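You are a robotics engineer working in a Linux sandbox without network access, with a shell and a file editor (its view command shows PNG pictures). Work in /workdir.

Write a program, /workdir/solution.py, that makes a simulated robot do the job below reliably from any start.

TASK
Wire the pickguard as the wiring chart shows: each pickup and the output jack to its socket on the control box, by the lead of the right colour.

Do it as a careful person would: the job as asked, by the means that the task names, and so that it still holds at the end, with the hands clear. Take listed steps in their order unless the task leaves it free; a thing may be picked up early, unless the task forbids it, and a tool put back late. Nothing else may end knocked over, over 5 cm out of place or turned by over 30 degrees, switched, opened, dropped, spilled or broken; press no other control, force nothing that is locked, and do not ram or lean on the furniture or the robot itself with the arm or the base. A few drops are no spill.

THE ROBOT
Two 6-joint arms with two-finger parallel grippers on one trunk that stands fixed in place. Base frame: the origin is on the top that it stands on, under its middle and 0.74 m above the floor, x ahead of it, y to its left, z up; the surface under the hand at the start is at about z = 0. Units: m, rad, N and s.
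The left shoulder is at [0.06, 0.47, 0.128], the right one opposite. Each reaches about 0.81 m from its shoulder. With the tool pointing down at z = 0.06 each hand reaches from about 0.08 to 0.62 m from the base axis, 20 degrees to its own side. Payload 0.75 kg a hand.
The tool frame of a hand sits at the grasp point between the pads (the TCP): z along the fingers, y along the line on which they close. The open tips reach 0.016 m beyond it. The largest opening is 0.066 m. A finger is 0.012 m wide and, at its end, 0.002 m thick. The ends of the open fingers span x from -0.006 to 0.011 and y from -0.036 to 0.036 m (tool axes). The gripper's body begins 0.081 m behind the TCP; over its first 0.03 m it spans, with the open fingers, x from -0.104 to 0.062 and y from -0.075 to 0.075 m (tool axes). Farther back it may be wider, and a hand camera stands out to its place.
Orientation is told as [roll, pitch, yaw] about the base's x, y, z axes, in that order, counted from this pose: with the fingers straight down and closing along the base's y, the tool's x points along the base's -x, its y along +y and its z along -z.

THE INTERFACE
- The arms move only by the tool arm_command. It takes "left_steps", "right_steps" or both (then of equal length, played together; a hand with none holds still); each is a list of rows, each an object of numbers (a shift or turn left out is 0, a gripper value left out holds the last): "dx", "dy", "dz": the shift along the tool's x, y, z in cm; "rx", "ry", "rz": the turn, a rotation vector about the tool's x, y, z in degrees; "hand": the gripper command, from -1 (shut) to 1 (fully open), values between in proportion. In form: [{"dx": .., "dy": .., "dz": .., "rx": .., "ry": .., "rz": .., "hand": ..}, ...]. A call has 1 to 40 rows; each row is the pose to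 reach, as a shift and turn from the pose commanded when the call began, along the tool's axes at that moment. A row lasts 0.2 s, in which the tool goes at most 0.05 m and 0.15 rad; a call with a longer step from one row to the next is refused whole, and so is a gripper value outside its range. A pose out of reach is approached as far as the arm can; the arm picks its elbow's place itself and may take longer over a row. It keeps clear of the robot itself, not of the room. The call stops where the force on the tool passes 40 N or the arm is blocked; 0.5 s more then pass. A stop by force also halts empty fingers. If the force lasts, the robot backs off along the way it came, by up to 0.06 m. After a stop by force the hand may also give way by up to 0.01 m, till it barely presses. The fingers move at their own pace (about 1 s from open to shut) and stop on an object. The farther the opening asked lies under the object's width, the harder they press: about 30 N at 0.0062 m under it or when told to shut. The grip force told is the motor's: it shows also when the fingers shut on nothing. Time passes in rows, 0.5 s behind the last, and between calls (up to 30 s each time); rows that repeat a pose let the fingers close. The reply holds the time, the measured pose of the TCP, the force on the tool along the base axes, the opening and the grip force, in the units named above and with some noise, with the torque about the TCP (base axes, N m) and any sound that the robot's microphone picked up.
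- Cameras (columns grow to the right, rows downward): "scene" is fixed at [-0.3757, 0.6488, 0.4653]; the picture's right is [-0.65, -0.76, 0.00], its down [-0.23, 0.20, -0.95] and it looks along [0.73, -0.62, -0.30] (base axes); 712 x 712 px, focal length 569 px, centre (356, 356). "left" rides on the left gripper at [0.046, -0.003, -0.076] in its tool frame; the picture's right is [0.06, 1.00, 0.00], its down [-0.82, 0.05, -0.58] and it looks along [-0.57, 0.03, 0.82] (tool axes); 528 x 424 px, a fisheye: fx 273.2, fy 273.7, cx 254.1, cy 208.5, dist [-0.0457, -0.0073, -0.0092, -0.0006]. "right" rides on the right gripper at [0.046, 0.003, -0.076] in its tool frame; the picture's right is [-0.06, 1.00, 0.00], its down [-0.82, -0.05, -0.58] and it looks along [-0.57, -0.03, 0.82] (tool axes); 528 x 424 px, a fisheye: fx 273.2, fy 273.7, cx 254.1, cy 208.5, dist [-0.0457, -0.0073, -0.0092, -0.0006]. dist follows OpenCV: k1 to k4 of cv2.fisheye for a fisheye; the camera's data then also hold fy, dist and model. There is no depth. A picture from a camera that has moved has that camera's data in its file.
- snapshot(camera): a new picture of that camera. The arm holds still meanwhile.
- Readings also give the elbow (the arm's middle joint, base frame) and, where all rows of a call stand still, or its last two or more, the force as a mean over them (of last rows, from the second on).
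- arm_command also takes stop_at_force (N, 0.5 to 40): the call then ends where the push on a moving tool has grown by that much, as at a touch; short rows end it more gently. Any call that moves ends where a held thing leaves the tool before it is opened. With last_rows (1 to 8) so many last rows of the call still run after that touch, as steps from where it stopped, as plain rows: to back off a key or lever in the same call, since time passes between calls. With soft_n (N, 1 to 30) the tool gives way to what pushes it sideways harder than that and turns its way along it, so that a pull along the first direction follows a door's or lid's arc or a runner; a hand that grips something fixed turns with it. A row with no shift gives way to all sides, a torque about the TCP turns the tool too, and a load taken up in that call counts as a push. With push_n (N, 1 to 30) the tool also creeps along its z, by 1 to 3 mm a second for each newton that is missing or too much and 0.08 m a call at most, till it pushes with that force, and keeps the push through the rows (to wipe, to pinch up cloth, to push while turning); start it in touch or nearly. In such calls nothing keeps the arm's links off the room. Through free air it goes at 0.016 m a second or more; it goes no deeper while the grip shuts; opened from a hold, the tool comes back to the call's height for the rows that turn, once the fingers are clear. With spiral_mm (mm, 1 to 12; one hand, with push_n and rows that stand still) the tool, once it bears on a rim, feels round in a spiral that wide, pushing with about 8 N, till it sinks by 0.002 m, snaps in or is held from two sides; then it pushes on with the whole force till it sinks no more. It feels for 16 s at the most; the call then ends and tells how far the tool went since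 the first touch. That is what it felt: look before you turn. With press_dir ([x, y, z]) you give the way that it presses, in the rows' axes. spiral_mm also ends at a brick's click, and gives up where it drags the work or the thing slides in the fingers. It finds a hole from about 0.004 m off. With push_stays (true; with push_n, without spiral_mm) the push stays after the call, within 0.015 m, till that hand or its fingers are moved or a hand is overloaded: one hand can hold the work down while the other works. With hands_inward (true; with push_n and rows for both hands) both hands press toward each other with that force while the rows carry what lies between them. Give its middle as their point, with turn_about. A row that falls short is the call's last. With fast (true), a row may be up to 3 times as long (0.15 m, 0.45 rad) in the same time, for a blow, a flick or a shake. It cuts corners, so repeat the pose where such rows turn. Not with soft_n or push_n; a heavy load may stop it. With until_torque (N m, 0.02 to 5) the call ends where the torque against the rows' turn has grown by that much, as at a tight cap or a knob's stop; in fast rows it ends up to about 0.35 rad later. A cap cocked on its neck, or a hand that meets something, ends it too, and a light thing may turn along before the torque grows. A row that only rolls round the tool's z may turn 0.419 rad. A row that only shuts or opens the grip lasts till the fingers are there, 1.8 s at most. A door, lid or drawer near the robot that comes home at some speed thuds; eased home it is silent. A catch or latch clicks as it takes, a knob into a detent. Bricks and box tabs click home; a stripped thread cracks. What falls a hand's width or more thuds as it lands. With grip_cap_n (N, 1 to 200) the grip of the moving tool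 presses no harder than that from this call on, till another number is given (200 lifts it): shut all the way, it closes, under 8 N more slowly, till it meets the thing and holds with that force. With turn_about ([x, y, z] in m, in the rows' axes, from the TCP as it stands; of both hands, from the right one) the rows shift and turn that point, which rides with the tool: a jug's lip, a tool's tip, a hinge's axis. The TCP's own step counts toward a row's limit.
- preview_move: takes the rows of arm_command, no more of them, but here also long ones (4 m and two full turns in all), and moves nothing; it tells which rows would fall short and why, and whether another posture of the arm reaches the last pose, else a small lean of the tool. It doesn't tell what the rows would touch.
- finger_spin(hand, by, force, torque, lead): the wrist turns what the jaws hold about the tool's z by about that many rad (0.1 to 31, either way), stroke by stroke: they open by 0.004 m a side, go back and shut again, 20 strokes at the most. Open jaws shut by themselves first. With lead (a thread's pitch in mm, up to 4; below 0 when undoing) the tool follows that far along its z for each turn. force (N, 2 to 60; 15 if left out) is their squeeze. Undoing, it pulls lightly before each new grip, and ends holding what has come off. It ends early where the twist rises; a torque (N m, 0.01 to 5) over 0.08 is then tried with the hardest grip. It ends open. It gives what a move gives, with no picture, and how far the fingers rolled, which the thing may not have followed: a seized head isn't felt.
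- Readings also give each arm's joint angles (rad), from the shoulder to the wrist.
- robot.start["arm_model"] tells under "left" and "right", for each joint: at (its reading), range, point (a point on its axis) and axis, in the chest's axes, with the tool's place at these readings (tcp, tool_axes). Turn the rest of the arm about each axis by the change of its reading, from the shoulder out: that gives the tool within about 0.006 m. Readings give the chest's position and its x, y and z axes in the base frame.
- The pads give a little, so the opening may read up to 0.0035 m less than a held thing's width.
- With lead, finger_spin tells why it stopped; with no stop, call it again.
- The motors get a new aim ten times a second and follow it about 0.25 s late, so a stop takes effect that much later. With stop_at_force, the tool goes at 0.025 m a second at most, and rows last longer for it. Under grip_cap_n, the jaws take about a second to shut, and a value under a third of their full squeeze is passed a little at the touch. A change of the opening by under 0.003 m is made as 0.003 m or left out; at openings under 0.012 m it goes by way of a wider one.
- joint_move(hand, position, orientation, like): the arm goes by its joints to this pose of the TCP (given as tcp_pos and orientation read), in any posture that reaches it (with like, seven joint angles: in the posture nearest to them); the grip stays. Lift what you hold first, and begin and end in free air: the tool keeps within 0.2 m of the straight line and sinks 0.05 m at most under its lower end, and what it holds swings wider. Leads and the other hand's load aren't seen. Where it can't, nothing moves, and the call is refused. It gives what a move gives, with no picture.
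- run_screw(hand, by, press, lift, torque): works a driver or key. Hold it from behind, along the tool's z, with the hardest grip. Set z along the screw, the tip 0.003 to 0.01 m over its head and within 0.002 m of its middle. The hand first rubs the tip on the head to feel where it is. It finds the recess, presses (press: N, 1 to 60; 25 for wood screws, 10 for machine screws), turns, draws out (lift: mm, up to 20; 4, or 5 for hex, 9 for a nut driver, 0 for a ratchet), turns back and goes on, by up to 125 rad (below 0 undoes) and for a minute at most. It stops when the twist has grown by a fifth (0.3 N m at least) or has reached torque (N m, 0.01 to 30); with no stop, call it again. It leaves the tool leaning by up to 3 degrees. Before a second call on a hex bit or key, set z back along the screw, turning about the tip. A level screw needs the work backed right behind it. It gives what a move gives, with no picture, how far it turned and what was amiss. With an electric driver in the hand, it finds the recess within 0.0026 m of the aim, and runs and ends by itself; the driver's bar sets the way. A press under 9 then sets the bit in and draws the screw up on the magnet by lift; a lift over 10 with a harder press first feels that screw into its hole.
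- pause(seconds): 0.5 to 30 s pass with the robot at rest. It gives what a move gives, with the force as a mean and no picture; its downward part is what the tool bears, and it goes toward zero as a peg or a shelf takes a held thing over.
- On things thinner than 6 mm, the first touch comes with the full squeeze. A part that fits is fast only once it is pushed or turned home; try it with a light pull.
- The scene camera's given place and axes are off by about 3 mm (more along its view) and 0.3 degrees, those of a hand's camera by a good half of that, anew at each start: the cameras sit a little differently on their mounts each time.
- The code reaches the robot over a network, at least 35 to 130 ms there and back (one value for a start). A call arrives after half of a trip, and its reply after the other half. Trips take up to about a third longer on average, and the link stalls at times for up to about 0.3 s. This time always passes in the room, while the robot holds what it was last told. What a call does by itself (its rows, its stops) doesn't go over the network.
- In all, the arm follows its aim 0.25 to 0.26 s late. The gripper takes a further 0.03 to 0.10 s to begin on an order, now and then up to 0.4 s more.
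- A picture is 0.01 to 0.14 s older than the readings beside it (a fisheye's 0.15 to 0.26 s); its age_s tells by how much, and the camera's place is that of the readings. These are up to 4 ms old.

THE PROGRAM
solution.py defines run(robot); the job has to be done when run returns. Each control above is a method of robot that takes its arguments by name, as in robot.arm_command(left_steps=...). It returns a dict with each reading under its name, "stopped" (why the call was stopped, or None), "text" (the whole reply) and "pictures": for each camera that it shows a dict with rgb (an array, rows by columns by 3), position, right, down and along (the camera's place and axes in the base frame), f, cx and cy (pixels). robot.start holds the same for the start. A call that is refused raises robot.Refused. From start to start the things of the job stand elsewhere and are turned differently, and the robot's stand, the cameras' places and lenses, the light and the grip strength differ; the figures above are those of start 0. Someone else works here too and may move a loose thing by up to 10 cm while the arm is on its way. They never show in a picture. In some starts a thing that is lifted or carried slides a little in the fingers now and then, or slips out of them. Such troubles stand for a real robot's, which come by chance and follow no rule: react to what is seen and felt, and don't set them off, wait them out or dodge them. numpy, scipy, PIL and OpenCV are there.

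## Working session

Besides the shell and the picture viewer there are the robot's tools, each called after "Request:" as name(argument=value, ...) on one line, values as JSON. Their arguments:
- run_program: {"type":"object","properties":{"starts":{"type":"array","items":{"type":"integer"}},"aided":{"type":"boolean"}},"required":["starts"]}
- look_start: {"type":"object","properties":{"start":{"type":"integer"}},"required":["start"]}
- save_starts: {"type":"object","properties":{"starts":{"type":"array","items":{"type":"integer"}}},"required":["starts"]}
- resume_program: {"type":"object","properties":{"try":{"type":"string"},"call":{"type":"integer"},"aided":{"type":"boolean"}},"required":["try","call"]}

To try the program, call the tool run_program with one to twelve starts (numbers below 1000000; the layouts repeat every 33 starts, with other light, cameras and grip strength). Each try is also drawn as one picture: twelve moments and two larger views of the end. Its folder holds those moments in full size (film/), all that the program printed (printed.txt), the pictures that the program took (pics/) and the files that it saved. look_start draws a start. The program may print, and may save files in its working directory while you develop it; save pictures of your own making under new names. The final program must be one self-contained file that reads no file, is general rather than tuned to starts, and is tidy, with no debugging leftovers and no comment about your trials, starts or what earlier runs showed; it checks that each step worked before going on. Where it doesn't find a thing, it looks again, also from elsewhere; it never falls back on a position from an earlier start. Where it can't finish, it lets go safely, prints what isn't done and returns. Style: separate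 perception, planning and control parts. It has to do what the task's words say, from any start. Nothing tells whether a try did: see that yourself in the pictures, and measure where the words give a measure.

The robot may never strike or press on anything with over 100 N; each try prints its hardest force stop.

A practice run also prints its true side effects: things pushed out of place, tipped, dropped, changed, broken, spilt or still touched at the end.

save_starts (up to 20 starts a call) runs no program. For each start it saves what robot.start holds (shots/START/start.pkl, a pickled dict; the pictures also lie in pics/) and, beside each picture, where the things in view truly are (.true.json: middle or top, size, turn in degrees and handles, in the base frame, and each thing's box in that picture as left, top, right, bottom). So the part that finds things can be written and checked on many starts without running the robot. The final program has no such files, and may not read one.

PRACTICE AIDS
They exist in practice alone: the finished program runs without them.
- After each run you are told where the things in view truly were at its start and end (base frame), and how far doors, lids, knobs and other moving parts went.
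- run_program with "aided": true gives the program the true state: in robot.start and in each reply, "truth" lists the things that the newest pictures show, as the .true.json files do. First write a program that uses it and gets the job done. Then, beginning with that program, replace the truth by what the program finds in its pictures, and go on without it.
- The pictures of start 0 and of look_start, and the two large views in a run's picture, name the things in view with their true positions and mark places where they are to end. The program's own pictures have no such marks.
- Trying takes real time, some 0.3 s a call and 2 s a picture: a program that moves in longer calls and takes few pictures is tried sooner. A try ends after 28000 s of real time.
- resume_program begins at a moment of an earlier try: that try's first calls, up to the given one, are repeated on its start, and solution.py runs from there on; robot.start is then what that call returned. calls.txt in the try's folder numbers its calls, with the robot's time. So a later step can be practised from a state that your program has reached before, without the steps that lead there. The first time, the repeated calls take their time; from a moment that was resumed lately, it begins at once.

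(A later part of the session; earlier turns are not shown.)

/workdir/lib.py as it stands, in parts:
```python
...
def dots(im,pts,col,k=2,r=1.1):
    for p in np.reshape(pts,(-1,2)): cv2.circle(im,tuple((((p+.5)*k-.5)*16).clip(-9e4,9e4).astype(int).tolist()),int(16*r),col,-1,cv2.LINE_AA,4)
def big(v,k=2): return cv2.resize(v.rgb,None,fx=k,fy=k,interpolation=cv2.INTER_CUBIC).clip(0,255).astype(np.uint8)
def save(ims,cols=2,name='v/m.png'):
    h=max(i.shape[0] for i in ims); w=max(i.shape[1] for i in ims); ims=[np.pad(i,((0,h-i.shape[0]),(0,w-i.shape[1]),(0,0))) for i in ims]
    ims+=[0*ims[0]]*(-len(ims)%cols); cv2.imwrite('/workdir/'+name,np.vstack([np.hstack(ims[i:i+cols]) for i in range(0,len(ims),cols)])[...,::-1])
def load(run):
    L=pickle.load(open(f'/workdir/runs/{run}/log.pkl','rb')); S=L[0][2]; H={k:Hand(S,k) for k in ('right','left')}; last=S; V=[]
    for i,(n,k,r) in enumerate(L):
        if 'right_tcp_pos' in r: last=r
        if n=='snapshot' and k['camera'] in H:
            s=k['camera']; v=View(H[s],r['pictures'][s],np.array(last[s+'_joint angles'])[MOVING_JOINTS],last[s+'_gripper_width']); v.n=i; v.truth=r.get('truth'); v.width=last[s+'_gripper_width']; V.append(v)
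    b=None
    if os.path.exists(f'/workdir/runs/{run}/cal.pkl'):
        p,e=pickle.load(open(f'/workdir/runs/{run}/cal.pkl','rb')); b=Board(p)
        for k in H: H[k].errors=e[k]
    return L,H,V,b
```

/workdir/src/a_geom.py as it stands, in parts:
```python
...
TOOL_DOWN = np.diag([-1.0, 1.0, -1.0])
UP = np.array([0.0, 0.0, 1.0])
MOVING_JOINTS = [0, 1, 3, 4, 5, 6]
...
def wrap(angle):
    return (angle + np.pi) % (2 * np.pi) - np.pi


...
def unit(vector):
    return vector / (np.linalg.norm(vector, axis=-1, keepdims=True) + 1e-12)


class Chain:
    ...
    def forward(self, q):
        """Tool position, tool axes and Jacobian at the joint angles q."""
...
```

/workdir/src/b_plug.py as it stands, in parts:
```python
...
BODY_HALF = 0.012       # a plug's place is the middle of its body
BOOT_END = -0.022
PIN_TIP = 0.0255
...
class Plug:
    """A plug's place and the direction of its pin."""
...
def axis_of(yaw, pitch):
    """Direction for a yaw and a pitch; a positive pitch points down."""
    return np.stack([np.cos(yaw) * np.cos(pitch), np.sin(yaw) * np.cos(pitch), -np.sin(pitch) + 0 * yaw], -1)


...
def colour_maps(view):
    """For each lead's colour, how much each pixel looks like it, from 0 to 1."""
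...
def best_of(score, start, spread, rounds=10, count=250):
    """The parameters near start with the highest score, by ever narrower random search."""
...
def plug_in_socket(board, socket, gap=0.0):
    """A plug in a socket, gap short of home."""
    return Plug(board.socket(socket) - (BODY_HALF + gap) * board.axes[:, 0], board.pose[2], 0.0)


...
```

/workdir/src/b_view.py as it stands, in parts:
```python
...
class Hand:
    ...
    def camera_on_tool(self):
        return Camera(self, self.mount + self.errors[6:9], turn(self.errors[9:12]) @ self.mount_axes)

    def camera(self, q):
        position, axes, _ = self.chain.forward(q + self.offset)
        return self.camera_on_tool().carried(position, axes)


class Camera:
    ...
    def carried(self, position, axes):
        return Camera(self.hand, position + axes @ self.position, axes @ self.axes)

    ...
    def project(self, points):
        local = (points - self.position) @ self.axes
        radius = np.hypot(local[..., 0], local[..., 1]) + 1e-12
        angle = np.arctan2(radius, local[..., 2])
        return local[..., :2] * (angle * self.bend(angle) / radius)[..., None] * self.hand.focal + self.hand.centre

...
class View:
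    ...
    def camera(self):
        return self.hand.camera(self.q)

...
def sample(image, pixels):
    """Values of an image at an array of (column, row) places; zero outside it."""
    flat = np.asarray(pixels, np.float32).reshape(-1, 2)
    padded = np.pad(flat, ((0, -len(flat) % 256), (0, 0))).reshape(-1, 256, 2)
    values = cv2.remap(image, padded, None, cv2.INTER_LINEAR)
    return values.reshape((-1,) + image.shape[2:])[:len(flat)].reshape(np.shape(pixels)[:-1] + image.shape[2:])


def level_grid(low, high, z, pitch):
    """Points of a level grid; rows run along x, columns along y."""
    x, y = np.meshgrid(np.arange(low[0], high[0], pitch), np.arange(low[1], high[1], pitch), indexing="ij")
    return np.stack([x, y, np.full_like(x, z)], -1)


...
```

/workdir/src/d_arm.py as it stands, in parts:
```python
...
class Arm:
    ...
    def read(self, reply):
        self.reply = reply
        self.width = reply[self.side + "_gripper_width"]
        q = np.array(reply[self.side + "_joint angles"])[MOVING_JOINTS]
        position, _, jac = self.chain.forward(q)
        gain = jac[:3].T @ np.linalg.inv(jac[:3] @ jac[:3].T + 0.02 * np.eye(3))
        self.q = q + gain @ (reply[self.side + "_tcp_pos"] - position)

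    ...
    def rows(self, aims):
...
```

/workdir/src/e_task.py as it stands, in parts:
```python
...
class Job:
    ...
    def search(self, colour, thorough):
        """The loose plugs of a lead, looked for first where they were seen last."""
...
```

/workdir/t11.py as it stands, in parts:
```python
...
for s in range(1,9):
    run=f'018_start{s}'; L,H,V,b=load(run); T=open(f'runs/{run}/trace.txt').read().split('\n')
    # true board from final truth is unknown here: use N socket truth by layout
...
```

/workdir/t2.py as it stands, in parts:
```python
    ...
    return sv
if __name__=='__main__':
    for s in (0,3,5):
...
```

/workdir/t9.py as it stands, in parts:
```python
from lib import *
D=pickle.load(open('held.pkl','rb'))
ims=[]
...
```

```bash
cd /workdir && cat > src/b_qheld.py <<'E'


# ============================================================================
# Perception: the plug between the fingers
# ============================================================================

PIN_RADIUS = 0.0015


def pin_probes(margin):
    """Points inside (weight above 0) and outside the pin's outline: along, across, upward, weight."""
    probes = [(PIN_TIP - 1.3 * margin, 0, 0, 5), (PIN_TIP + 1.3 * margin, 0, 0, -5)]
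    for along, side in itertools.product((0.018, 0.0205, 0.023), (-1, 1)):
        probes += [(along, side * max(PIN_RADIUS - margin, 0), 0, 1), (along, side * (PIN_RADIUS + margin), 0, -1)]
    return np.array(probes)


def boot_probes(margin):
    """The same for the boot and the body's shoulder."""
    probes = []
    for side in (-1, 1):
        for along, radius in ((-0.016, 0.0035), (-0.018, 0.0031), (-0.020, 0.0028)):
            probes += [(along, side * (radius - margin), 0, 1), (along, side * (radius + margin), 0, -1)]
        for along, across, upward in ((BOOT_END, 0.0021, -0.0012), (-BODY_HALF, 0.0046, -0.002)):
            probes += [(along + margin, side * across, upward, 2), (along - margin, side * across, upward, -2)]
    return np.array(probes)


class Hold:
    """What the hand's camera shows of a held plug whose pin is over the board."""

    def __init__(self, view, colour):
        self.camera = view.hand.camera_on_tool().carried(np.zeros(3), TOOL_DOWN)
        logs = np.log(cv2.GaussianBlur(view.rgb, (0, 0), 0.8) + 8)
        warmth = logs[..., 0] - logs[..., 2]
        beside = level_grid((0.028, -0.004), (0.036, 0.004), -GRIP_DEPTH, 0.001)
        self.bare = np.clip(1 - warmth / max(np.percentile(sample(warmth, self.camera.project(beside)), 75), 0.2), 0, 0.7) / 0.7
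        self.coloured = colour_maps(view)[colour].astype(np.float32)

    def scores(self, x, margin):
        """How well pin and boot fit, for rows of the plug's place, yaw and pitch in the hand frame."""
        axes = axis_of(x[:, 3], x[:, 4])
        left = unit(np.cross(UP, axes))
        frames = np.stack([axes, left, np.cross(axes, left)], 1)
        return np.array([sample(signal, self.camera.project(x[:, None, :3] + probes[:, :3] @ frames))
                         @ probes[:, 3] * 2 / np.abs(probes[:, 3]).sum()
                         for signal, probes in ((self.bare, pin_probes(margin)), (self.coloured, boot_probes(margin)))])
E
cat > t13.py <<'E'
from lib import *
import re
GRIP_DEPTH=0.0102
exec(open('src/b_qheld.py').read())
def data(runs):
  for run in runs:
    L,H,V,b=load(run); T=open(f'runs/{run}/trace.txt').read().split('\n'); vs={v.n:v for v in V}
    off=[]
    for l in T:
        if '] gap ' in l and float(l.split('[')[-1].strip(' ]'))>.9 and abs(float(l.split('[')[2].split()[0]))<1.7:
            v=vs[int(l[1:l.index(']')])]; p=plug_in_socket(b,l.split()[2]).centre
            off.append(min([np.array(t['centre'])-p for t in v.truth if t['name'].endswith(' plug')],key=np.linalg.norm))
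    off=np.mean(off,0)
    for l in T:
        if '] shut' in l: first=True
        if ' held ' in l:
            n=int(l[1:l.index(']')]); w=l.split(); v=vs[n]
            hx,hz,hp=map(float,re.search(r'\((\S+) \S+ (\S+) y\S+ p(\S+)',l).groups())
            pos,ax,_=H['right'].chain.forward(v.q+H['right'].offset); A=ax@TOOL_DOWN
            t=min([t for t in v.truth if t['name']==w[2]+' plug'] or [None],key=lambda t: 0 if t is None else np.linalg.norm(pos-t['centre']))
            if t is None or not first: continue
            c=(np.array(t['centre'])-off-pos)@A; yaw=wrap(np.radians(t['yaw']+90)*2)/2
            yield dict(name=f'{run[9:]}/{n}',v=v,colour=w[2],socket=w[3],width=float(w[4]),prior=Plug((hx/1000,0,-0.0102),0,np.radians(hp)),c=c,yaw=yaw,tilt=t['tilt'])
            first=False
if __name__=='__main__':
    D=list(data([f'018_start{s}' for s in range(1,9)]))
    for d in D: d['v'].truth=None
    pickle.dump(D,open('held.pkl','wb'))
E
python3 t13.py
cat > t14.py <<'E'
from lib import *
GRIP_DEPTH=0.0102
exec(open('src/b_qheld.py').read())
D=pickle.load(open('held.pkl','rb')); ims=[]
for d in D:
    h=Hold(d['v'],d['colour']); p=d['prior']; x=np.r_[p.centre,0,p.pitch]
    res=[]
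    for k in (0,1):
        y=x.copy()
        if k==0: sp=np.array([1,1,0,0,0])
        else: sp=np.array([1,1,0,0,0])
        y,_=best_of(lambda x:h.scores(x,0.0013)[k],y,sp*[.004,.002,0,0,0],6,200)
        y,s=best_of(lambda x:h.scores(x,0.0006)[k],y,sp*[.001,.0006,0,0,0],6,100)
        res.append((y,h.scores(y[None],0.001)[k,0]))
    (a,sa),(b,sb)=res
    ax=axis_of(d['yaw'],0.); tip=d['c']+PIN_TIP*ax
    print('%-7s %-6s %-6s w%.1f prior x%5.1f p%5.1f | true %s y%3.0f t%d | pin %5.1f %5.1f s%.2f boot %5.1f %5.1f s%.2f | dlen %.1f yaw %.1f'%(d['name'],d['colour'],d['socket'],d['width']*1000,p.centre[0]*1000,np.degrees(p.pitch),(d['c']*1000).round(1),np.degrees(d['yaw']),d['tilt'],*a[:2]*1000,sa,*b[:2]*1000,sb,(a-b)[0]*1000,np.degrees((a-b)[1]/.04)))
    k=3; im=big(d['v'],k)
    for y,pr in ((a,pin_probes(.0006)),(b,boot_probes(.0006))):
        axes=axis_of(y[3],y[4]); left=unit(np.cross(UP,axes)); P=h.camera.project(y[:3]+pr[:,:3]@np.array([axes,left,np.cross(axes,left)]))
        dots(im,P[pr[:,3]>0],(0,255,0),k); dots(im,P[pr[:,3]<0],(255,0,255),k)
    im=(255*(im[300:780,660:840]/255.)**.7).astype(np.uint8).copy(); cv2.putText(im,d['name'],(2,14),0,.5,(255,255,255)); ims.append(im)
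save(ims[::3][:22],11)
E
python3 t14.py
```

```text
1/115   blue   B      w9.0 prior x -0.9 p -0.1 | true [ -0.   -0.8 -10.6] y  1 t90 | pin   1.4   0.1 s0.87 boot   0.4  -0.5 s1.00 | dlen 1.0 yaw 0.8
1/208   blue   BRIDGE w9.0 prior x  0.7 p  0.1 | true [ 0.4 -0.5 -9.4] y  1 t91 | pin   2.5   0.1 s0.88 boot   1.3  -0.7 s0.84 | dlen 1.2 yaw 1.1
1/269   yellow M      w9.0 prior x -1.5 p  0.2 | true [-0.1 -0.8 -9.9] y  1 t90 | pin   1.4  -0.1 s0.86 boot  -0.7  -0.4 s0.96 | dlen 2.2 yaw 0.4
1/330   yellow MIDDLE w9.0 prior x -1.2 p  0.2 | true [-1.9 -1.3 -9.7] y  1 t90 | pin   0.4  -0.1 s0.90 boot  -0.5  -0.6 s0.88 | dlen 1.0 yaw 0.7
1/444   red    JACK   w9.0 prior x -3.7 p -0.1 | true [ -3.6  -0.2 -10.8] y  0 t90 | pin  -3.3  -0.5 s0.75 boot  -4.0  -0.6 s0.98 | dlen 0.7 yaw 0.0
1/545   red    OUT    w9.5 prior x  0.1 p  0.0 | true [-0.4 -0.7 -9.8] y  0 t90 | pin   1.4  -0.5 s0.86 boot  -0.1  -0.2 s0.87 | dlen 1.5 yaw -0.4
1/966   white  N      w9.0 prior x  2.7 p -0.4 | true [  0.2  -0.7 -10.6] y  0 t90 | pin   2.3  -0.2 s0.89 boot   1.1  -0.4 s1.00 | dlen 1.2 yaw 0.3
1/1051  white  NECK   w9.4 prior x -0.6 p  0.0 | true [-0.1 -1.2 -9.6] y  0 t90 | pin   2.9  -0.1 s0.88 boot   1.4  -0.5 s1.00 | dlen 1.5 yaw 0.5
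2/115   blue   B      w9.2 prior x -0.5 p  0.2 | true [  0.6  -0.1 -10.3] y  0 t91 | pin   1.3   0.2 s0.87 boot   0.3   0.1 s0.94 | dlen 1.0 yaw 0.0
2/196   blue   BRIDGE w9.2 prior x  1.5 p -0.2 | true [ -0.4   0.2 -10.5] y  0 t90 | pin   1.6  -0.3 s0.89 boot   0.5   0.0 s0.91 | dlen 1.2 yaw -0.5
2/269   yellow M      w9.2 prior x -0.7 p  0.5 | true [ -1.6   0.2 -10.3] y  0 t90 | pin  -0.2   0.1 s0.84 boot  -1.0  -0.1 s0.85 | dlen 0.8 yaw 0.3
2/330   yellow MIDDLE w9.0 prior x -2.7 p  0.3 | true [ -2.5   0.1 -10.5] y  0 t91 | pin  -0.3  -0.3 s0.90 boot  -1.6   0.2 s0.92 | dlen 1.3 yaw -0.7
2/506   red    JACK   w12.4 prior x -0.2 p  0.0 | true [-55.6 -69.7 -42.8] y 85 t94 | pin  -2.5   0.7 s0.03 boot   0.8  -0.7 s0.00 | dlen -3.2 yaw 2.1
2/647   red    JACK   w9.2 prior x -0.0 p -0.2 | true [ 0.1 -0.1 -8.7] y -5 t94 | pin   2.8  -0.1 s0.86 boot   0.1  -0.1 s0.95 | dlen 2.6 yaw 0.1
2/819   red    OUT    w9.0 prior x -1.7 p  0.3 | true [ -3.1  -0.4 -11.4] y 12 t103 | pin   0.8  -0.4 s0.85 boot  -3.4   0.3 s0.99 | dlen 4.2 yaw -0.9
2/1017  red    OUT    w9.2 prior x  0.1 p  0.1 | true [ -0.5  -0.9 -10. ] y  0 t90 | pin   0.2  -0.2 s0.88 boot  -0.9   0.2 s0.80 | dlen 1.1 yaw -0.6
2/1085  white  N      w9.2 prior x  0.2 p  0.0 | true [ -1.3  -0.5 -10.5] y  0 t90 | pin   9.8   0.8 s0.69 boot  -0.4   0.2 s0.98 | dlen 10.2 yaw 0.8
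2/1148  white  NECK   w9.2 prior x -0.2 p -0.2 | true [ -1.5  -0.5 -11.3] y  0 t91 | pin   0.6  -0.1 s0.88 boot  -0.6  -0.0 s1.00 | dlen 1.2 yaw -0.0
3/113   blue   B      w9.2 prior x -0.0 p -0.0 | true [ -0.8   0.8 -10.5] y  0 t90 | pin   0.7   1.2 s0.79 boot  -0.0   0.7 s0.94 | dlen 0.8 yaw 0.6
3/176   blue   BRIDGE w12.4 prior x -0.6 p -0.1 | true [  48.9 -127.3  -11.6] y  0 t90 | pin   0.2  -1.0 s0.00 boot   0.4  -1.1 s0.00 | dlen -0.3 yaw 0.0
3/239   blue   BRIDGE w9.6 prior x  0.3 p -0.1 | true [-2.2  1.2 -9. ] y  0 t90 | pin   2.3   0.7 s0.88 boot   0.5   0.3 s0.86 | dlen 1.7 yaw 0.5
3/301   yellow M      w9.2 prior x -1.3 p  0.5 | true [ -1.6   0.7 -10.7] y  0 t90 | pin  -0.2   1.1 s0.82 boot  -1.2   0.6 s0.87 | dlen 0.9 yaw 0.8
3/361   yellow MIDDLE w9.2 prior x -0.4 p -0.2 | true [ -3.    0.8 -10.7] y  0 t90 | pin   0.1   1.1 s0.89 boot  -0.8   0.4 s0.86 | dlen 0.9 yaw 0.9
3/532   red    JACK   w9.2 prior x -1.7 p  0.0 | true [ -1.8   0.2 -11.8] y  0 t89 | pin  -2.6   1.0 s0.81 boot  -2.2   0.6 s0.93 | dlen -0.4 yaw 0.5
3/601   red    OUT    w9.2 prior x  2.7 p  0.0 | true [  2.    0.7 -10.3] y -1 t90 | pin   4.0   0.8 s0.85 boot   2.8   0.6 s0.85 | dlen 1.1 yaw 0.3
3/706   white  N      w9.2 prior x  0.9 p -0.2 | true [  0.4   0.7 -16.1] y  0 t90 | pin  -2.2   1.0 s0.91 boot  -0.1   1.0 s0.79 | dlen -2.1 yaw 0.0
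3/789   white  NECK   w9.2 prior x  0.0 p -0.2 | true [ -2.9   0.8 -11.7] y  0 t83 | pin  -2.7   0.8 s0.90 boot   0.3   0.7 s0.90 | dlen -3.0 yaw 0.2
4/126   blue   B      w9.0 prior x -0.4 p  0.3 | true [ -0.2  -0.3 -10.2] y  0 t90 | pin   2.1  -0.4 s0.89 boot   1.1  -0.7 s0.90 | dlen 1.0 yaw 0.5
4/186   blue   BRIDGE w9.5 prior x -2.3 p  0.5 | true [-0.9  0.  -9.1] y -1 t89 | pin   1.1  -0.5 s0.91 boot   0.4  -0.6 s0.97 | dlen 0.7 yaw 0.1
4/258   yellow M      w9.0 prior x -1.4 p  0.4 | true [ -1.7   0.1 -14.5] y  0 t90 | pin  -2.6  -0.3 s0.95 boot  -1.7  -0.6 s1.00 | dlen -0.9 yaw 0.4
4/410   yellow MIDDLE w9.0 prior x -1.2 p  0.3 | true [  0.4   0.1 -10. ] y  0 t89 | pin   1.5  -0.7 s0.91 boot   0.1  -0.5 s0.95 | dlen 1.4 yaw -0.2
5/126   blue   B      w9.2 prior x  1.7 p  0.2 | true [ 1.8 -0.2 -9.9] y  0 t90 | pin   4.1   0.3 s0.84 boot   2.7  -0.6 s0.94 | dlen 1.4 yaw 1.3
5/581   yellow M      w9.2 prior x -1.3 p  0.5 | true [ -1.3   0.2 -10.3] y  0 t90 | pin   1.0   0.4 s0.81 boot  -0.3  -0.4 s0.97 | dlen 1.3 yaw 1.2
5/642   yellow MIDDLE w9.2 prior x -0.1 p -0.2 | true [  0.2  -0.4 -10.1] y  0 t90 | pin   2.3  -0.0 s0.92 boot   1.2  -0.6 s0.87 | dlen 1.2 yaw 0.8
5/745   red    JACK   w9.5 prior x  0.9 p  0.0 | true [ 1.8  0.  -9.6] y  1 t89 | pin   2.4   0.0 s0.88 boot   2.3  -0.3 s0.96 | dlen 0.2 yaw 0.5
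5/1079  red    OUT    w9.2 prior x -1.6 p -0.2 | true [ 6.2  0.2 -6.4] y -1 t85 | pin   8.9  -0.8 s0.91 boot  -1.0  -1.4 s0.44 | dlen 10.0 yaw 0.9
5/1222  red    OUT    w9.2 prior x  0.6 p -0.3 | true [  0.7  -0.5 -11.8] y  1 t82 | pin  -1.4   0.1 s0.91 boot   0.4  -0.3 s0.66 | dlen -1.8 yaw 0.6
5/1523  white  N      w9.2 prior x -1.4 p -0.2 | true [-0.9 -0.3 -9.8] y  0 t90 | pin   1.8  -0.0 s0.89 boot   0.4  -0.3 s0.86 | dlen 1.4 yaw 0.4
5/1587  white  NECK   w9.2 prior x -1.4 p  0.1 | true [-2.5 -0.3 -9.7] y  0 t90 | pin   0.8  -0.4 s0.88 boot  -0.6  -0.5 s0.92 | dlen 1.4 yaw 0.2
6/113   blue   B      w9.1 prior x -0.6 p  0.1 | true [ -0.1   1.2 -10. ] y  0 t90 | pin   1.3   1.3 s0.88 boot  -0.1   0.8 s0.96 | dlen 1.3 yaw 0.7
6/173   blue   BRIDGE w9.1 prior x -0.7 p -0.0 | true [ -1.    0.6 -10.7] y  0 t90 | pin   1.8   1.1 s0.90 boot   0.6   0.6 s0.89 | dlen 1.2 yaw 0.7
6/234   yellow M      w9.1 prior x -0.1 p -0.1 | true [  0.    0.6 -10.7] y  0 t92 | pin   2.2   1.1 s0.84 boot   0.4   1.0 s0.86 | dlen 1.9 yaw 0.2
6/296   yellow MIDDLE w9.1 prior x  0.1 p -0.1 | true [-1.2  1.  -9.9] y  0 t91 | pin   2.2   1.1 s0.92 boot   0.8   0.6 s0.92 | dlen 1.4 yaw 0.7
6/474   red    JACK   w10.9 prior x -3.1 p -0.1 | true [-59.3 -50.8 -43.1] y-60 t87 | pin   7.5  -4.0 s0.10 boot  -2.1  -1.1 s0.00 | dlen 9.6 yaw -4.3
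6/687   red    JACK   w9.1 prior x -2.8 p -0.2 | true [-0.7  0.9 -9.9] y  0 t90 | pin  -0.5   0.6 s0.82 boot  -1.3   0.8 s0.91 | dlen 0.8 yaw -0.2
6/750   red    OUT    w9.4 prior x  0.0 p -0.3 | true [  1.5  -0.  -13.1] y  0 t89 | pin   0.5   0.9 s0.89 boot   0.9   1.0 s0.66 | dlen -0.4 yaw -0.1
6/815   white  N      w9.1 prior x -0.8 p -0.1 | true [ -1.    0.5 -10.8] y  0 t91 | pin   2.2   1.3 s0.85 boot   0.9   0.7 s0.99 | dlen 1.3 yaw 0.9
6/1096  white  NECK   w9.1 prior x -0.2 p -0.2 | true [ -0.2   0.8 -12.7] y  2 t91 | pin   1.6   1.0 s0.90 boot   1.3   1.0 s0.81 | dlen 0.3 yaw -0.0
6/1247  white  NECK   w9.1 prior x  0.1 p -0.2 | true [ -1.    0.2 -11.5] y  0 t90 | pin   2.2   1.3 s0.88 boot   1.8   0.9 s0.93 | dlen 0.5 yaw 0.6
7/113   blue   B      w9.0 prior x  0.2 p  0.1 | true [  1.4  -0.3 -10.3] y -1 t90 | pin   2.1   0.1 s0.89 boot   1.5   0.1 s0.95 | dlen 0.6 yaw -0.1
7/173   blue   BRIDGE w9.3 prior x -0.8 p  0.1 | true [ 0.1  0.2 -9.4] y  0 t90 | pin   2.0   0.0 s0.85 boot   1.3  -0.1 s0.94 | dlen 0.7 yaw 0.1
7/248   yellow M      w9.0 prior x -0.4 p -0.1 | true [  1.1   0.6 -10. ] y  0 t90 | pin   2.5   0.0 s0.88 boot   1.0   0.1 s0.85 | dlen 1.5 yaw -0.0
7/307   yellow MIDDLE w9.0 prior x -1.1 p -0.1 | true [-1.8 -0.1 -9.5] y  0 t89 | pin   0.9  -0.1 s0.88 boot   0.1   0.1 s0.93 | dlen 0.8 yaw -0.3
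7/791   red    OUT    w9.0 prior x  0.1 p  0.2 | true [  1.1   0.1 -10.5] y  0 t91 | pin   2.0  -0.2 s0.85 boot   0.6   0.1 s0.94 | dlen 1.4 yaw -0.4
7/932   white  N      w9.0 prior x  2.2 p  0.1 | true [ 1.7 -0.4 -9.8] y  0 t88 | pin   2.6   0.0 s0.89 boot   2.6   0.3 s0.96 | dlen -0.0 yaw -0.4
7/994   white  NECK   w9.0 prior x -0.4 p  0.4 | true [-2.  -0.3 -9.6] y  0 t90 | pin   1.6   0.1 s0.87 boot   0.8  -0.0 s0.73 | dlen 0.8 yaw 0.2
8/114   blue   B      w8.8 prior x  0.1 p  0.0 | true [  0.9   1.  -10.8] y  0 t89 | pin   3.4   0.4 s0.86 boot   2.1   0.0 s0.93 | dlen 1.3 yaw 0.5
8/206   blue   BRIDGE w8.8 prior x -0.2 p -0.3 | true [ 1.8  1.7 -9.8] y  0 t89 | pin   2.8   0.3 s0.82 boot   2.0  -0.3 s1.00 | dlen 0.9 yaw 0.8
8/264   yellow M      w8.8 prior x -1.9 p  0.7 | true [ -2.4   1.8 -10.8] y  0 t89 | pin  -0.4   0.2 s0.87 boot  -1.4  -0.2 s0.92 | dlen 1.0 yaw 0.5
8/326   yellow MIDDLE w8.8 prior x -1.4 p  0.5 | true [-0.6  1.1 -9.6] y -1 t89 | pin   0.5   0.1 s0.90 boot  -0.6  -0.2 s0.92 | dlen 1.1 yaw 0.3
8/419   red    JACK   w8.8 prior x -3.1 p -0.3 | true [ -2.8   1.2 -10.6] y -1 t90 | pin   1.2  -0.0 s0.79 boot   0.1   0.1 s1.00 | dlen 1.1 yaw -0.1
8/513   red    OUT    w9.2 prior x  0.1 p  0.3 | true [ -0.6   1.2 -10. ] y  0 t90 | pin   2.0  -0.0 s0.85 boot   1.0  -0.0 s0.66 | dlen 1.0 yaw -0.0
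8/617   white  N      w8.8 prior x  0.0 p -0.4 | true [  2.1   1.8 -10. ] y  0 t90 | pin   3.3   0.4 s0.84 boot   2.7   0.1 s0.99 | dlen 0.7 yaw 0.4
8/678   white  NECK   w9.2 prior x -1.3 p  0.5 | true [ -0.7   1.6 -11.8] y  0 t89 | pin  -3.4   0.0 s0.84 boot  -2.6   0.0 s0.99 | dlen -0.8 yaw 0.0
```

View /workdir/v/m.png

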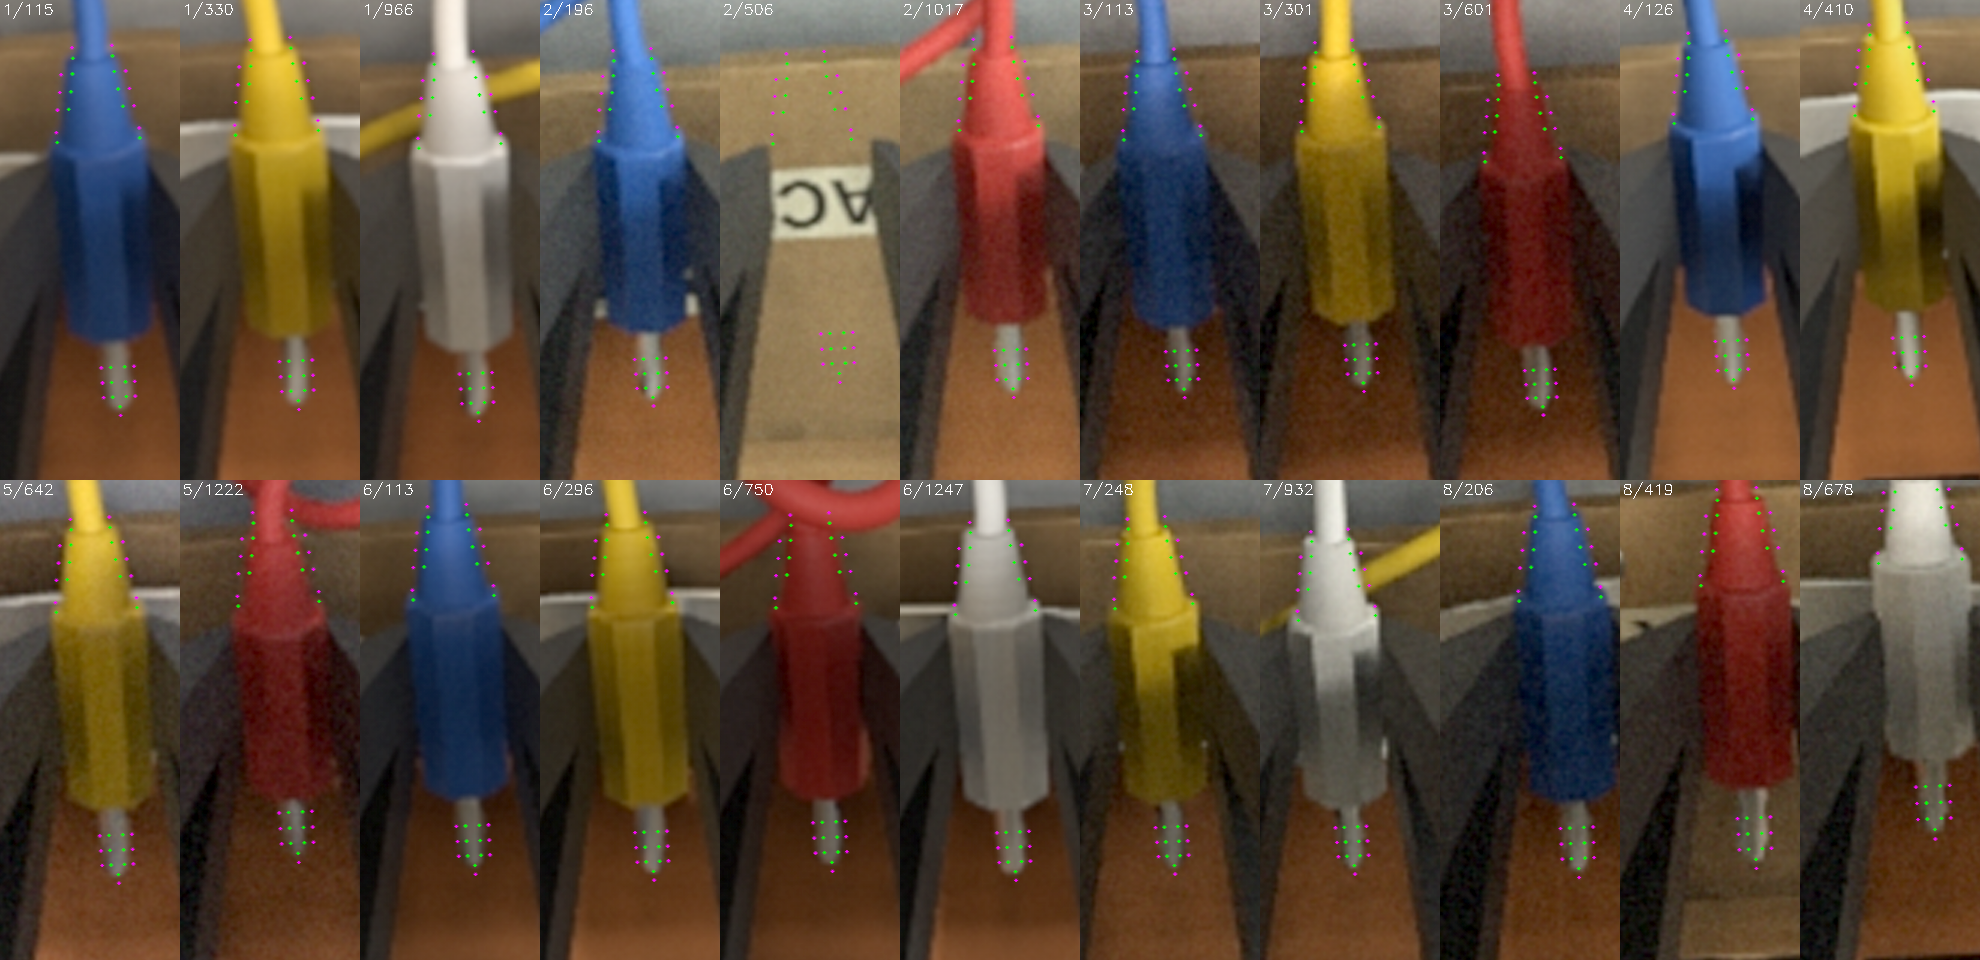

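```bash
cd /workdir && cat > t15.py <<'E'
from lib import *
import re
K=np.array([75.0, 260.0, 220.0, 55.0, 100.0, 6.3]); rows=[]
for s in range(1,9):
    run=f'018_start{s}'; L,H,V,b=load(run); T=open(f'runs/{run}/trace.txt').read().split('\n'); cur=[]
    for l in T:
        if '] grasp ' in l: side=l.split()[2]; lean=float(l.split()[4]); cur=[]
        if '  down' in l:
            n=int(l[1:l.index(']')]); h=float(l.split()[2]); e=np.array(l.split('[')[2].split(']')[0].split(),float); r=L[n][2]
            q=np.array(r[side+'_joint angles'])[MOVING_JOINTS]; p,_,J=H[side].chain.forward(q+H[side].offset); k=1/(J[2]**2/K).sum()/1000
            cur.append((h,e[2]-h,r[side+'_force'][2],p[2]*1000,np.hypot(*e[:2])))
        if '] shut' in l and lean==0: rows.append((k,s,n,side[0],cur,l.split()[2]))
rows.sort(key=lambda r:r[0])
for k,s,n,side,cur,w in rows[::3]: print('k%.1f %d/%d %s w%s z%.1f xy%.1f|'%(k,s,n,side,w,cur[-1][3],cur[-1][4]),' '.join('%g:%+.1f/%.0f'%c[:3] for c in cur))
E
python3 t15.py
```

```text
k0.6 8/670 r w0.0092 z16.8 xy1.2| 16:-2.8/3 11:-3.8/-0 6:-1.1/-2 3:-1.6/2 0:-0.6/1 -3:+3.4/-3
k0.7 2/1076 r w0.0092 z16.7 xy0.8| 16:+0.1/3 11:-0.2/1 6:-1.2/4 3:-2.0/1 0:+0.8/10 -3:+4.0/14
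k0.7 6/1086 r w0.0091 z20.6 xy0.1| 16:+0.8/-2 11:+0.6/-1 6:+0.5/-1 3:-2.9/2 0:-1.4/4
k0.7 8/609 r w0.0088 z13.4 xy0.3| 16:-0.9/4 11:+0.3/3 6:-0.7/4 3:-1.2/3 0:-1.1/-0 -3:+0.1/7 -6:+3.1/12
k0.8 1/733 r w0.009 z15.9 xy1.5| 16:+1.1/2 11:-1.0/4 6:-0.6/4 3:-2.0/2 0:+0.8/2 -3:+2.4/10
k0.8 2/1139 r w0.0092 z17.3 xy0.2| 16:-1.4/3 11:-0.7/3 6:+0.0/4 3:-0.0/5 0:+0.8/8 -3:+3.8/11
k0.8 5/1428 l w0.0092 z16.5 xy0.9| 16:+0.6/3 11:+0.5/4 6:+0.9/4 3:-0.3/2 0:+0.4/4 -3:+3.0/12
k0.9 3/781 r w0.0092 z16.8 xy0.4| 16:+1.8/4 11:-1.8/2 6:-1.0/4 3:-0.2/3 0:-0.5/3
k0.9 6/226 r w0.0091 z16.4 xy0.1| 16:-0.2/4 11:-0.5/4 6:+0.3/4 3:-0.2/4 0:+0.1/5 -3:+3.1/18
k0.9 3/351 r w0.0092 z15.4 xy0.1| 16:-1.3/4 11:-0.0/3 6:+0.8/4 3:+0.5/4 0:-0.5/7 -3:+2.6/11
k1.0 2/261 r w0.0092 z16.3 xy0.2| 16:-0.3/4 11:-0.7/2 6:-0.3/5 3:+0.2/2 0:+0.7/10 -3:+3.6/16
k1.0 8/572 l w0.0092 z16.9 xy1.0| 16:-0.6/4 11:+0.0/4 6:+0.5/3 3:-1.0/5 0:+0.8/2 -3:+3.2/9
k1.0 5/634 r w0.0092 z15.9 xy0.5| 16:-0.1/4 11:-1.7/2 6:+0.8/3 3:+1.8/4 0:-0.3/6 -3:+2.7/9
k1.1 4/400 r w0.009 z15.4 xy1.1| 16:+0.4/4 11:+0.3/3 6:-0.5/4 3:+0.1/2 0:+0.5/4 -3:+2.3/11
k1.2 1/794 l w0.009 z15.7 xy1.3| 16:-0.4/5 11:-0.4/5 6:+0.9/5 3:-1.0/3 0:+0.2/4 -3:+2.9/16
k1.5 8/318 r w0.0092 z13.8 xy1.8| 16:-1.4/4 11:-0.1/4 6:+0.1/4 3:-0.2/3 0:-0.5/2 -3:+1.1/9 -6:+4.1/14
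k1.7 5/1214 r w0.0095 z45.9 xy0.6| 16:+0.3/4 11:-0.3/4 6:+0.8/4 3:-1.1/3 0:-1.0/0
k1.9 2/188 r w0.0092 z15.7 xy1.7| 16:-0.7/5 11:-0.5/5 6:-0.6/4 3:+0.2/4 0:-0.1/4 -3:+2.5/17
k2.1 3/411 r w0.0092 z15.6 xy0.1| 16:-0.6/3 11:-0.5/4 6:+0.1/4 3:-0.3/5 0:-0.0/5 -3:+2.6/23
k2.1 1/166 r w0.0138 z16.0 xy0.9| 16:-0.3/6 11:-0.9/4 6:-0.1/4 3:-0.6/4 0:+1.3/4 -3:+3.0/26
k2.1 8/197 r w0.0088 z14.9 xy0.2| 16:+0.1/4 11:+0.9/4 6:+0.2/4 3:+0.2/1 0:+0.0/4 -3:+2.0/18 -6:+5.0/0
k2.3 3/105 r w0.0092 z15.6 xy0.2| 16:+0.1/5 11:+0.3/4 6:-0.5/5 3:-0.6/1 0:+0.5/4 -3:+2.6/19
k2.5 3/524 r w0.0092 z27.3 xy1.0| 16:+1.3/5 11:+1.0/5 6:-0.0/5 3:-1.1/3 0:+0.8/5
k2.6 2/810 r w0.0095 z-0.9 xy2.0| 16:-1.2/4 11:-0.9/4 6:-0.4/4 3:-0.3/4 0:+0.2/3
k2.6 3/230 r w0.0096 z15.7 xy0.8| 16:+1.6/4 11:+0.2/5 6:+0.5/5 3:-0.1/4 0:+1.0/6 -3:+2.8/18
k2.8 5/884 r w0.0092 z15.4 xy0.6| 16:-0.0/5 11:+0.8/4 6:-0.2/4 3:-0.0/4 0:-0.5/7 -3:+2.4/21
k3.0 1/435 r w0.009 z16.3 xy0.5| 16:+1.0/4 11:-0.0/4 6:+0.8/5 3:+0.7/5 0:+0.3/17 -3:+3.4/4
k3.2 7/584 r w0.0198 z15.6 xy0.2| 16:+0.2/5 11:-0.1/5 6:+0.1/5 3:+0.4/5 0:-0.1/12 -3:+2.6/30
k3.3 7/674 r w0.016 z15.3 xy0.5| 16:-0.3/5 11:+0.6/4 6:+0.3/5 3:+0.1/4 0:-0.2/8 -3:+2.5/30
```

```bash
cd /workdir && for s in 1 2 3 4 5 6 7 8; do echo "start $s: $(grep -c '\] boot' runs/018_start$s/trace.txt) boots, $(grep -c snap runs/018_start$s/trace.txt) snaps"; done; awk -F'[][]' '/^\[/{n=$2} n>=800 && n<=1120' runs/018_start3/trace.txt | grep -v 'down\|views' | awk '/push/{k=$3" "$4; if(k!=p||/snap/)print; p=k; next}{print}' | cut -c1-100 | head -90
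```

```text
start 1: 0 boots, 8 snaps
start 2: 0 boots, 8 snaps
start 3: 5 boots, 8 snaps
start 4: 0 boots, 4 snaps
start 5: 0 boots, 6 snaps
start 6: 0 boots, 8 snaps
start 7: 0 boots, 7 snaps
start 8: 0 boots, 8 snaps
[800]   push 8.0 0.0 [ 0.38  2.45 -0.63] [-10.0, -1.5, 2.6] 0.0092 
[808] held white NECK 0.0092 (0.0 0.0 -10.5 y0 p-0.2 s0.00) hand [340.04 -52.19  48.03] TRUE [344. -
[812] glide [-2.69  1.26  1.47]
[813]   push 0.0 0.0 [ 0.06 -0.58  0.92] [-9.0, -11.8, -1.7] 0.0092 
[815]   push 2.0 0.0 [0.51 0.2  0.12] [-11.4, -11.0, -0.6] 0.0092 
[816]   push 4.0 0.0 [0.63 0.78 0.23] [-17.7, -16.2, -0.2] 0.0092 
[817]   push 6.0 0.0 [0.6  0.73 0.23] [-14.8, -9.0, 2.8] 0.0092 
[818]   push 8.0 0.0 [ 0.42  1.29 -0.19] [-10.3, -0.4, 5.0] 0.0092 
[826] held white NECK 0.0092 (0.0 0.0 -10.5 y0 p-0.2 s0.00) hand [340.71 -51.36  45.34] TRUE [344. -
[830] glide [-3.78  0.05 -2.82]
[831]   push 0.0 0.0 [-2.2   0.17 -1.92] [-9.5, -12.2, -1.5] 0.0092 
[835]   push 2.0 0.0 [ 0.81  1.28 -1.89] [-6.7, -6.7, 1.2] 0.0092 
[836]   push 4.0 0.0 [ 0.75  1.25 -1.87] [-15.4, -11.0, -0.5] 0.0092 
[837]   push 6.0 0.0 [ 0.72  1.21 -1.9 ] [-12.8, -7.3, 2.3] 0.0092 
[838]   push 8.0 0.0 [ 0.81  1.15 -1.98] [-15.0, -7.7, 1.1] 0.0092 
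[847] held white NECK 0.0092 (0.0 0.0 -10.5 y0 p-0.2 s0.00) hand [341.45 -48.49  47.71] TRUE [345. -
[851] glide [-1.61  2.67  3.39]
[852]   push 0.0 0.0 [0.19 0.38 0.22] [-8.0, -10.1, 0.7] 0.0092 
[854]   push 2.0 0.0 [ 0.43  2.63 -0.61] [-10.7, -11.2, 0.4] 0.0092 
[855]   push 4.0 0.0 [ 0.43  2.73 -0.89] [-16.5, -13.7, -1.0] 0.0092 
[856]   push 6.0 0.0 [ 0.52  2.83 -0.91] [-13.1, -7.9, 1.1] 0.0092 
[857]   push 8.0 0.0 [ 0.6   2.83 -0.86] [-16.3, -10.3, 1.4] 0.0092 
[864] held white NECK 0.0092 (0.0 0.0 -10.5 y0 p-0.2 s0.00) hand [338.37 -52.28  49.59] TRUE [342. -
[868] glide [-2.42  2.33  3.35]
[869]   push 0.0 0.0 [ 1.81 -0.71  3.05] [-1.3, -1.3, 3.1] 0.0092 
[871]   push 2.0 0.0 [ 1.84 -0.74  3.  ] [-15.7, -15.3, 3.7] 0.0092 
[872]   push 4.0 0.0 [ 1.84 -0.65  2.97] [-18.2, -16.2, 3.3] 0.0092 
[873]   push 6.0 0.0 [ 1.93 -0.66  2.96] [-18.0, -12.7, 4.2] 0.0092 
[874]   push 8.0 0.0 [ 1.93 -0.66  2.96] [-17.3, -9.1, 5.2] 0.0092 
[882] held white NECK 0.0092 (0.0 0.0 -10.5 y0 p-0.2 s0.00) hand [340.52 -52.44  52.28] TRUE [344. -
[886] glide [-1.16 -1.78  2.44]
[887]   push 0.0 0.0 [ 0.07 -1.23  2.91] [-9.0, -12.6, -0.8] 0.0092 
[890]   push 2.0 0.0 [1.43 0.18 3.22] [-11.1, -12.1, -1.9] 0.0092 
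[891]   push 4.0 0.0 [ 3.73 -0.6   3.82] [-15.3, -14.2, -1.0] 0.0092 
[893]   push 6.0 0.0 [ 4.75 -0.7   3.74] [-19.5, -16.2, 0.2] 0.0092 
[894]   push 8.0 0.0 [ 5.06 -0.49  3.48] [-13.6, -7.6, 2.7] 0.0092 
[895]   push 6.0 0.0 [ 7.72 -0.37  2.38] [-2.1, 4.8, 5.5] 0.0092 
[897]   push 8.0 0.0 [ 7.62 -0.62  2.5 ] [-20.7, -15.5, -2.3] 0.0092 
[898]   push 10.0 0.0 [ 7.76 -0.56  2.46] [-14.1, -4.7, 2.9] 0.0092 
[899]   push 12.0 0.0 [ 7.76 -0.65  2.46] [-22.6, -12.1, -0.3] 0.0092 
[900]   push 14.0 0.0 [ 7.82 -0.7   2.46] [-18.5, -5.3, 2.4] 0.0092 
[901]   push 16.0 0.0 [ 7.83 -0.79  2.45] [-26.9, -13.4, -2.1] 0.0092 
[902]   push 18.0 0.0 [ 7.92 -0.85  2.46] [-29.3, -16.1, -1.6] 0.0092 
[903]   push 20.0 0.0 [ 8.96 -1.01  2.66] [-24.5, -8.1, 1.8] 0.0092 
[913] gap NECK [ 5.97 -0.14 18.95] [0.95]
[922] boot 0.006 [ 7.19 -0.04 -0.28]
[923]   push 4.0 0.0 [ 7.33 -0.19 -0.35] [-12.3, -9.4, 0.3] 0.006 
[924]   push 6.0 0.0 [ 7.86  0.23 -0.74] [-17.8, -14.7, 0.4] 0.006 
[925]   push 8.0 0.0 [ 8.16  0.66 -0.85] [-11.0, -0.2, 4.5] 0.006 
[926]   push 10.0 0.0 [ 8.25  0.75 -0.93] [-12.0, -0.9, 4.8] 0.006 
[927]   push 12.0 0.0 [ 8.25  0.75 -1.03] [-13.9, -0.5, 3.9] 0.006 
[928]   push 14.0 0.0 [ 8.26  0.66 -1.04] [-21.1, -7.1, 2.6] 0.006 
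[929]   push 16.0 0.0 [ 8.25  0.65 -1.13] [-18.6, -1.8, 3.1] 0.006 
[930]   push 18.0 0.0 [ 8.32  0.7  -1.22] [-16.4, 0.4, 4.9] 0.006 
[931]   push 20.0 0.0 [ 8.4   0.79 -1.26] [-24.9, -5.0, 3.6] 0.006 
[932]   push 22.0 0.0 [ 8.4   0.79 -1.26] [-28.2, -7.5, 2.6] 0.006 
[933]   push 18.0 -2.0 [ 8.4   0.79 -1.25] [-21.2, -1.5, 3.8] 0.006 
[934]   push 20.0 -2.0 [ 8.4   0.62 -1.26] [-28.0, -7.8, 1.3] 0.006 
[935] STOP stopped in row 1 (right hand): the arm was blocked; the commanded pose is now the measure
[935]   push 22.0 -2.0 [ 8.27  1.49 -1.4 ] [6.7, 9.5, 3.6] 0.006 
[942] gap NECK [ 5.37  0.2  12.54] [0.97]
[950] boot 0.008 [ 9.34 -0.01 -0.34]
[951]   push 4.0 0.0 [ 9.62 -0.07 -0.44] [-15.2, -15.9, -0.1] 0.008 
[952]   push 6.0 0.0 [ 9.83  0.03 -0.32] [-15.6, -13.7, 0.4] 0.008 
[953]   push 8.0 0.0 [10.04 -0.13 -0.67] [-12.8, -5.0, 2.9] 0.008 
[954]   push 10.0 0.0 [10.13 -0.14 -0.66] [-20.9, -14.1, 0.9] 0.008 
[955]   push 12.0 0.0 [10.22  0.11 -0.64] [-23.6, -14.6, -0.8] 0.008 
[956]   push 14.0 0.0 [10.47  0.44 -0.55] [-28.0, -18.7, 0.6] 0.008 
[957]   push 16.0 0.0 [10.56  0.58 -0.57] [-29.2, -18.7, 0.1] 0.008 
[958]   push 18.0 0.0 [10.63  0.73 -0.43] [-24.9, -9.1, 4.4] 0.008 
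[959]   push 20.0 0.0 [10.63  0.64 -0.44] [-33.9, -19.0, 1.0] 0.008 
[960] STOP stopped in row 1 (right hand): the force on the tool passed its limit at 40 N (the readin
[960]   push 22.0 0.0 [10.71  1.45 -0.36] [5.7, 8.0, 4.2] 0.008 
[967] gap NECK [ 4.74 -0.11  9.63] [0.97]
[977] boot 0.0056 [ 8.23  0.22 -0.44]
[978]   push 4.0 0.0 [ 8.24  0.33 -0.55] [-9.8, -5.2, 1.6] 0.0056 
[979]   push 6.0 0.0 [ 8.33  0.32 -0.64] [-10.4, -3.7, 2.7] 0.0056 
[980]   push 8.0 0.0 [ 8.43  0.41 -0.7 ] [-20.0, -15.4, 0.1] 0.0056 
[981]   push 10.0 0.0 [ 8.52  0.4  -0.59] [-20.0, -12.0, -0.1] 0.0056 
[982]   push 12.0 0.0 [ 8.92  0.48 -0.49] [-22.0, -13.9, 1.2] 0.0056 
[983]   push 14.0 0.0 [ 9.2   0.6  -0.57] [-28.4, -18.3, 1.6] 0.006 
[984]   push 16.0 0.0 [ 9.29  0.68 -0.61] [-30.6, -20.2, 2.5] 0.006 
[985]   push 18.0 0.0 [ 9.27  0.75 -0.79] [-26.7, -8.6, 4.4] 0.006 
[986]   push 20.0 0.0 [ 9.28  0.66 -0.8 ] [-32.0, -13.7, 3.6] 0.006 
[987] STOP stopped in row 1 (right hand): the force on the tool passed its limit at 40 N (the readin
[987]   push 22.0 0.0 [ 9.16  1.26 -1.08] [5.9, 7.4, 3.9] 0.006 
[994] gap NECK [ 4.99 -0.19 12.14] [0.96]
[998] gap B [-0.62  0.24 -4.89] [1.]
[1002] gap BRIDGE [-0.48  0.32 12.17] [1.]
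[1006] gap M [ -0.47   0.4  -12.68] [0.88]
```

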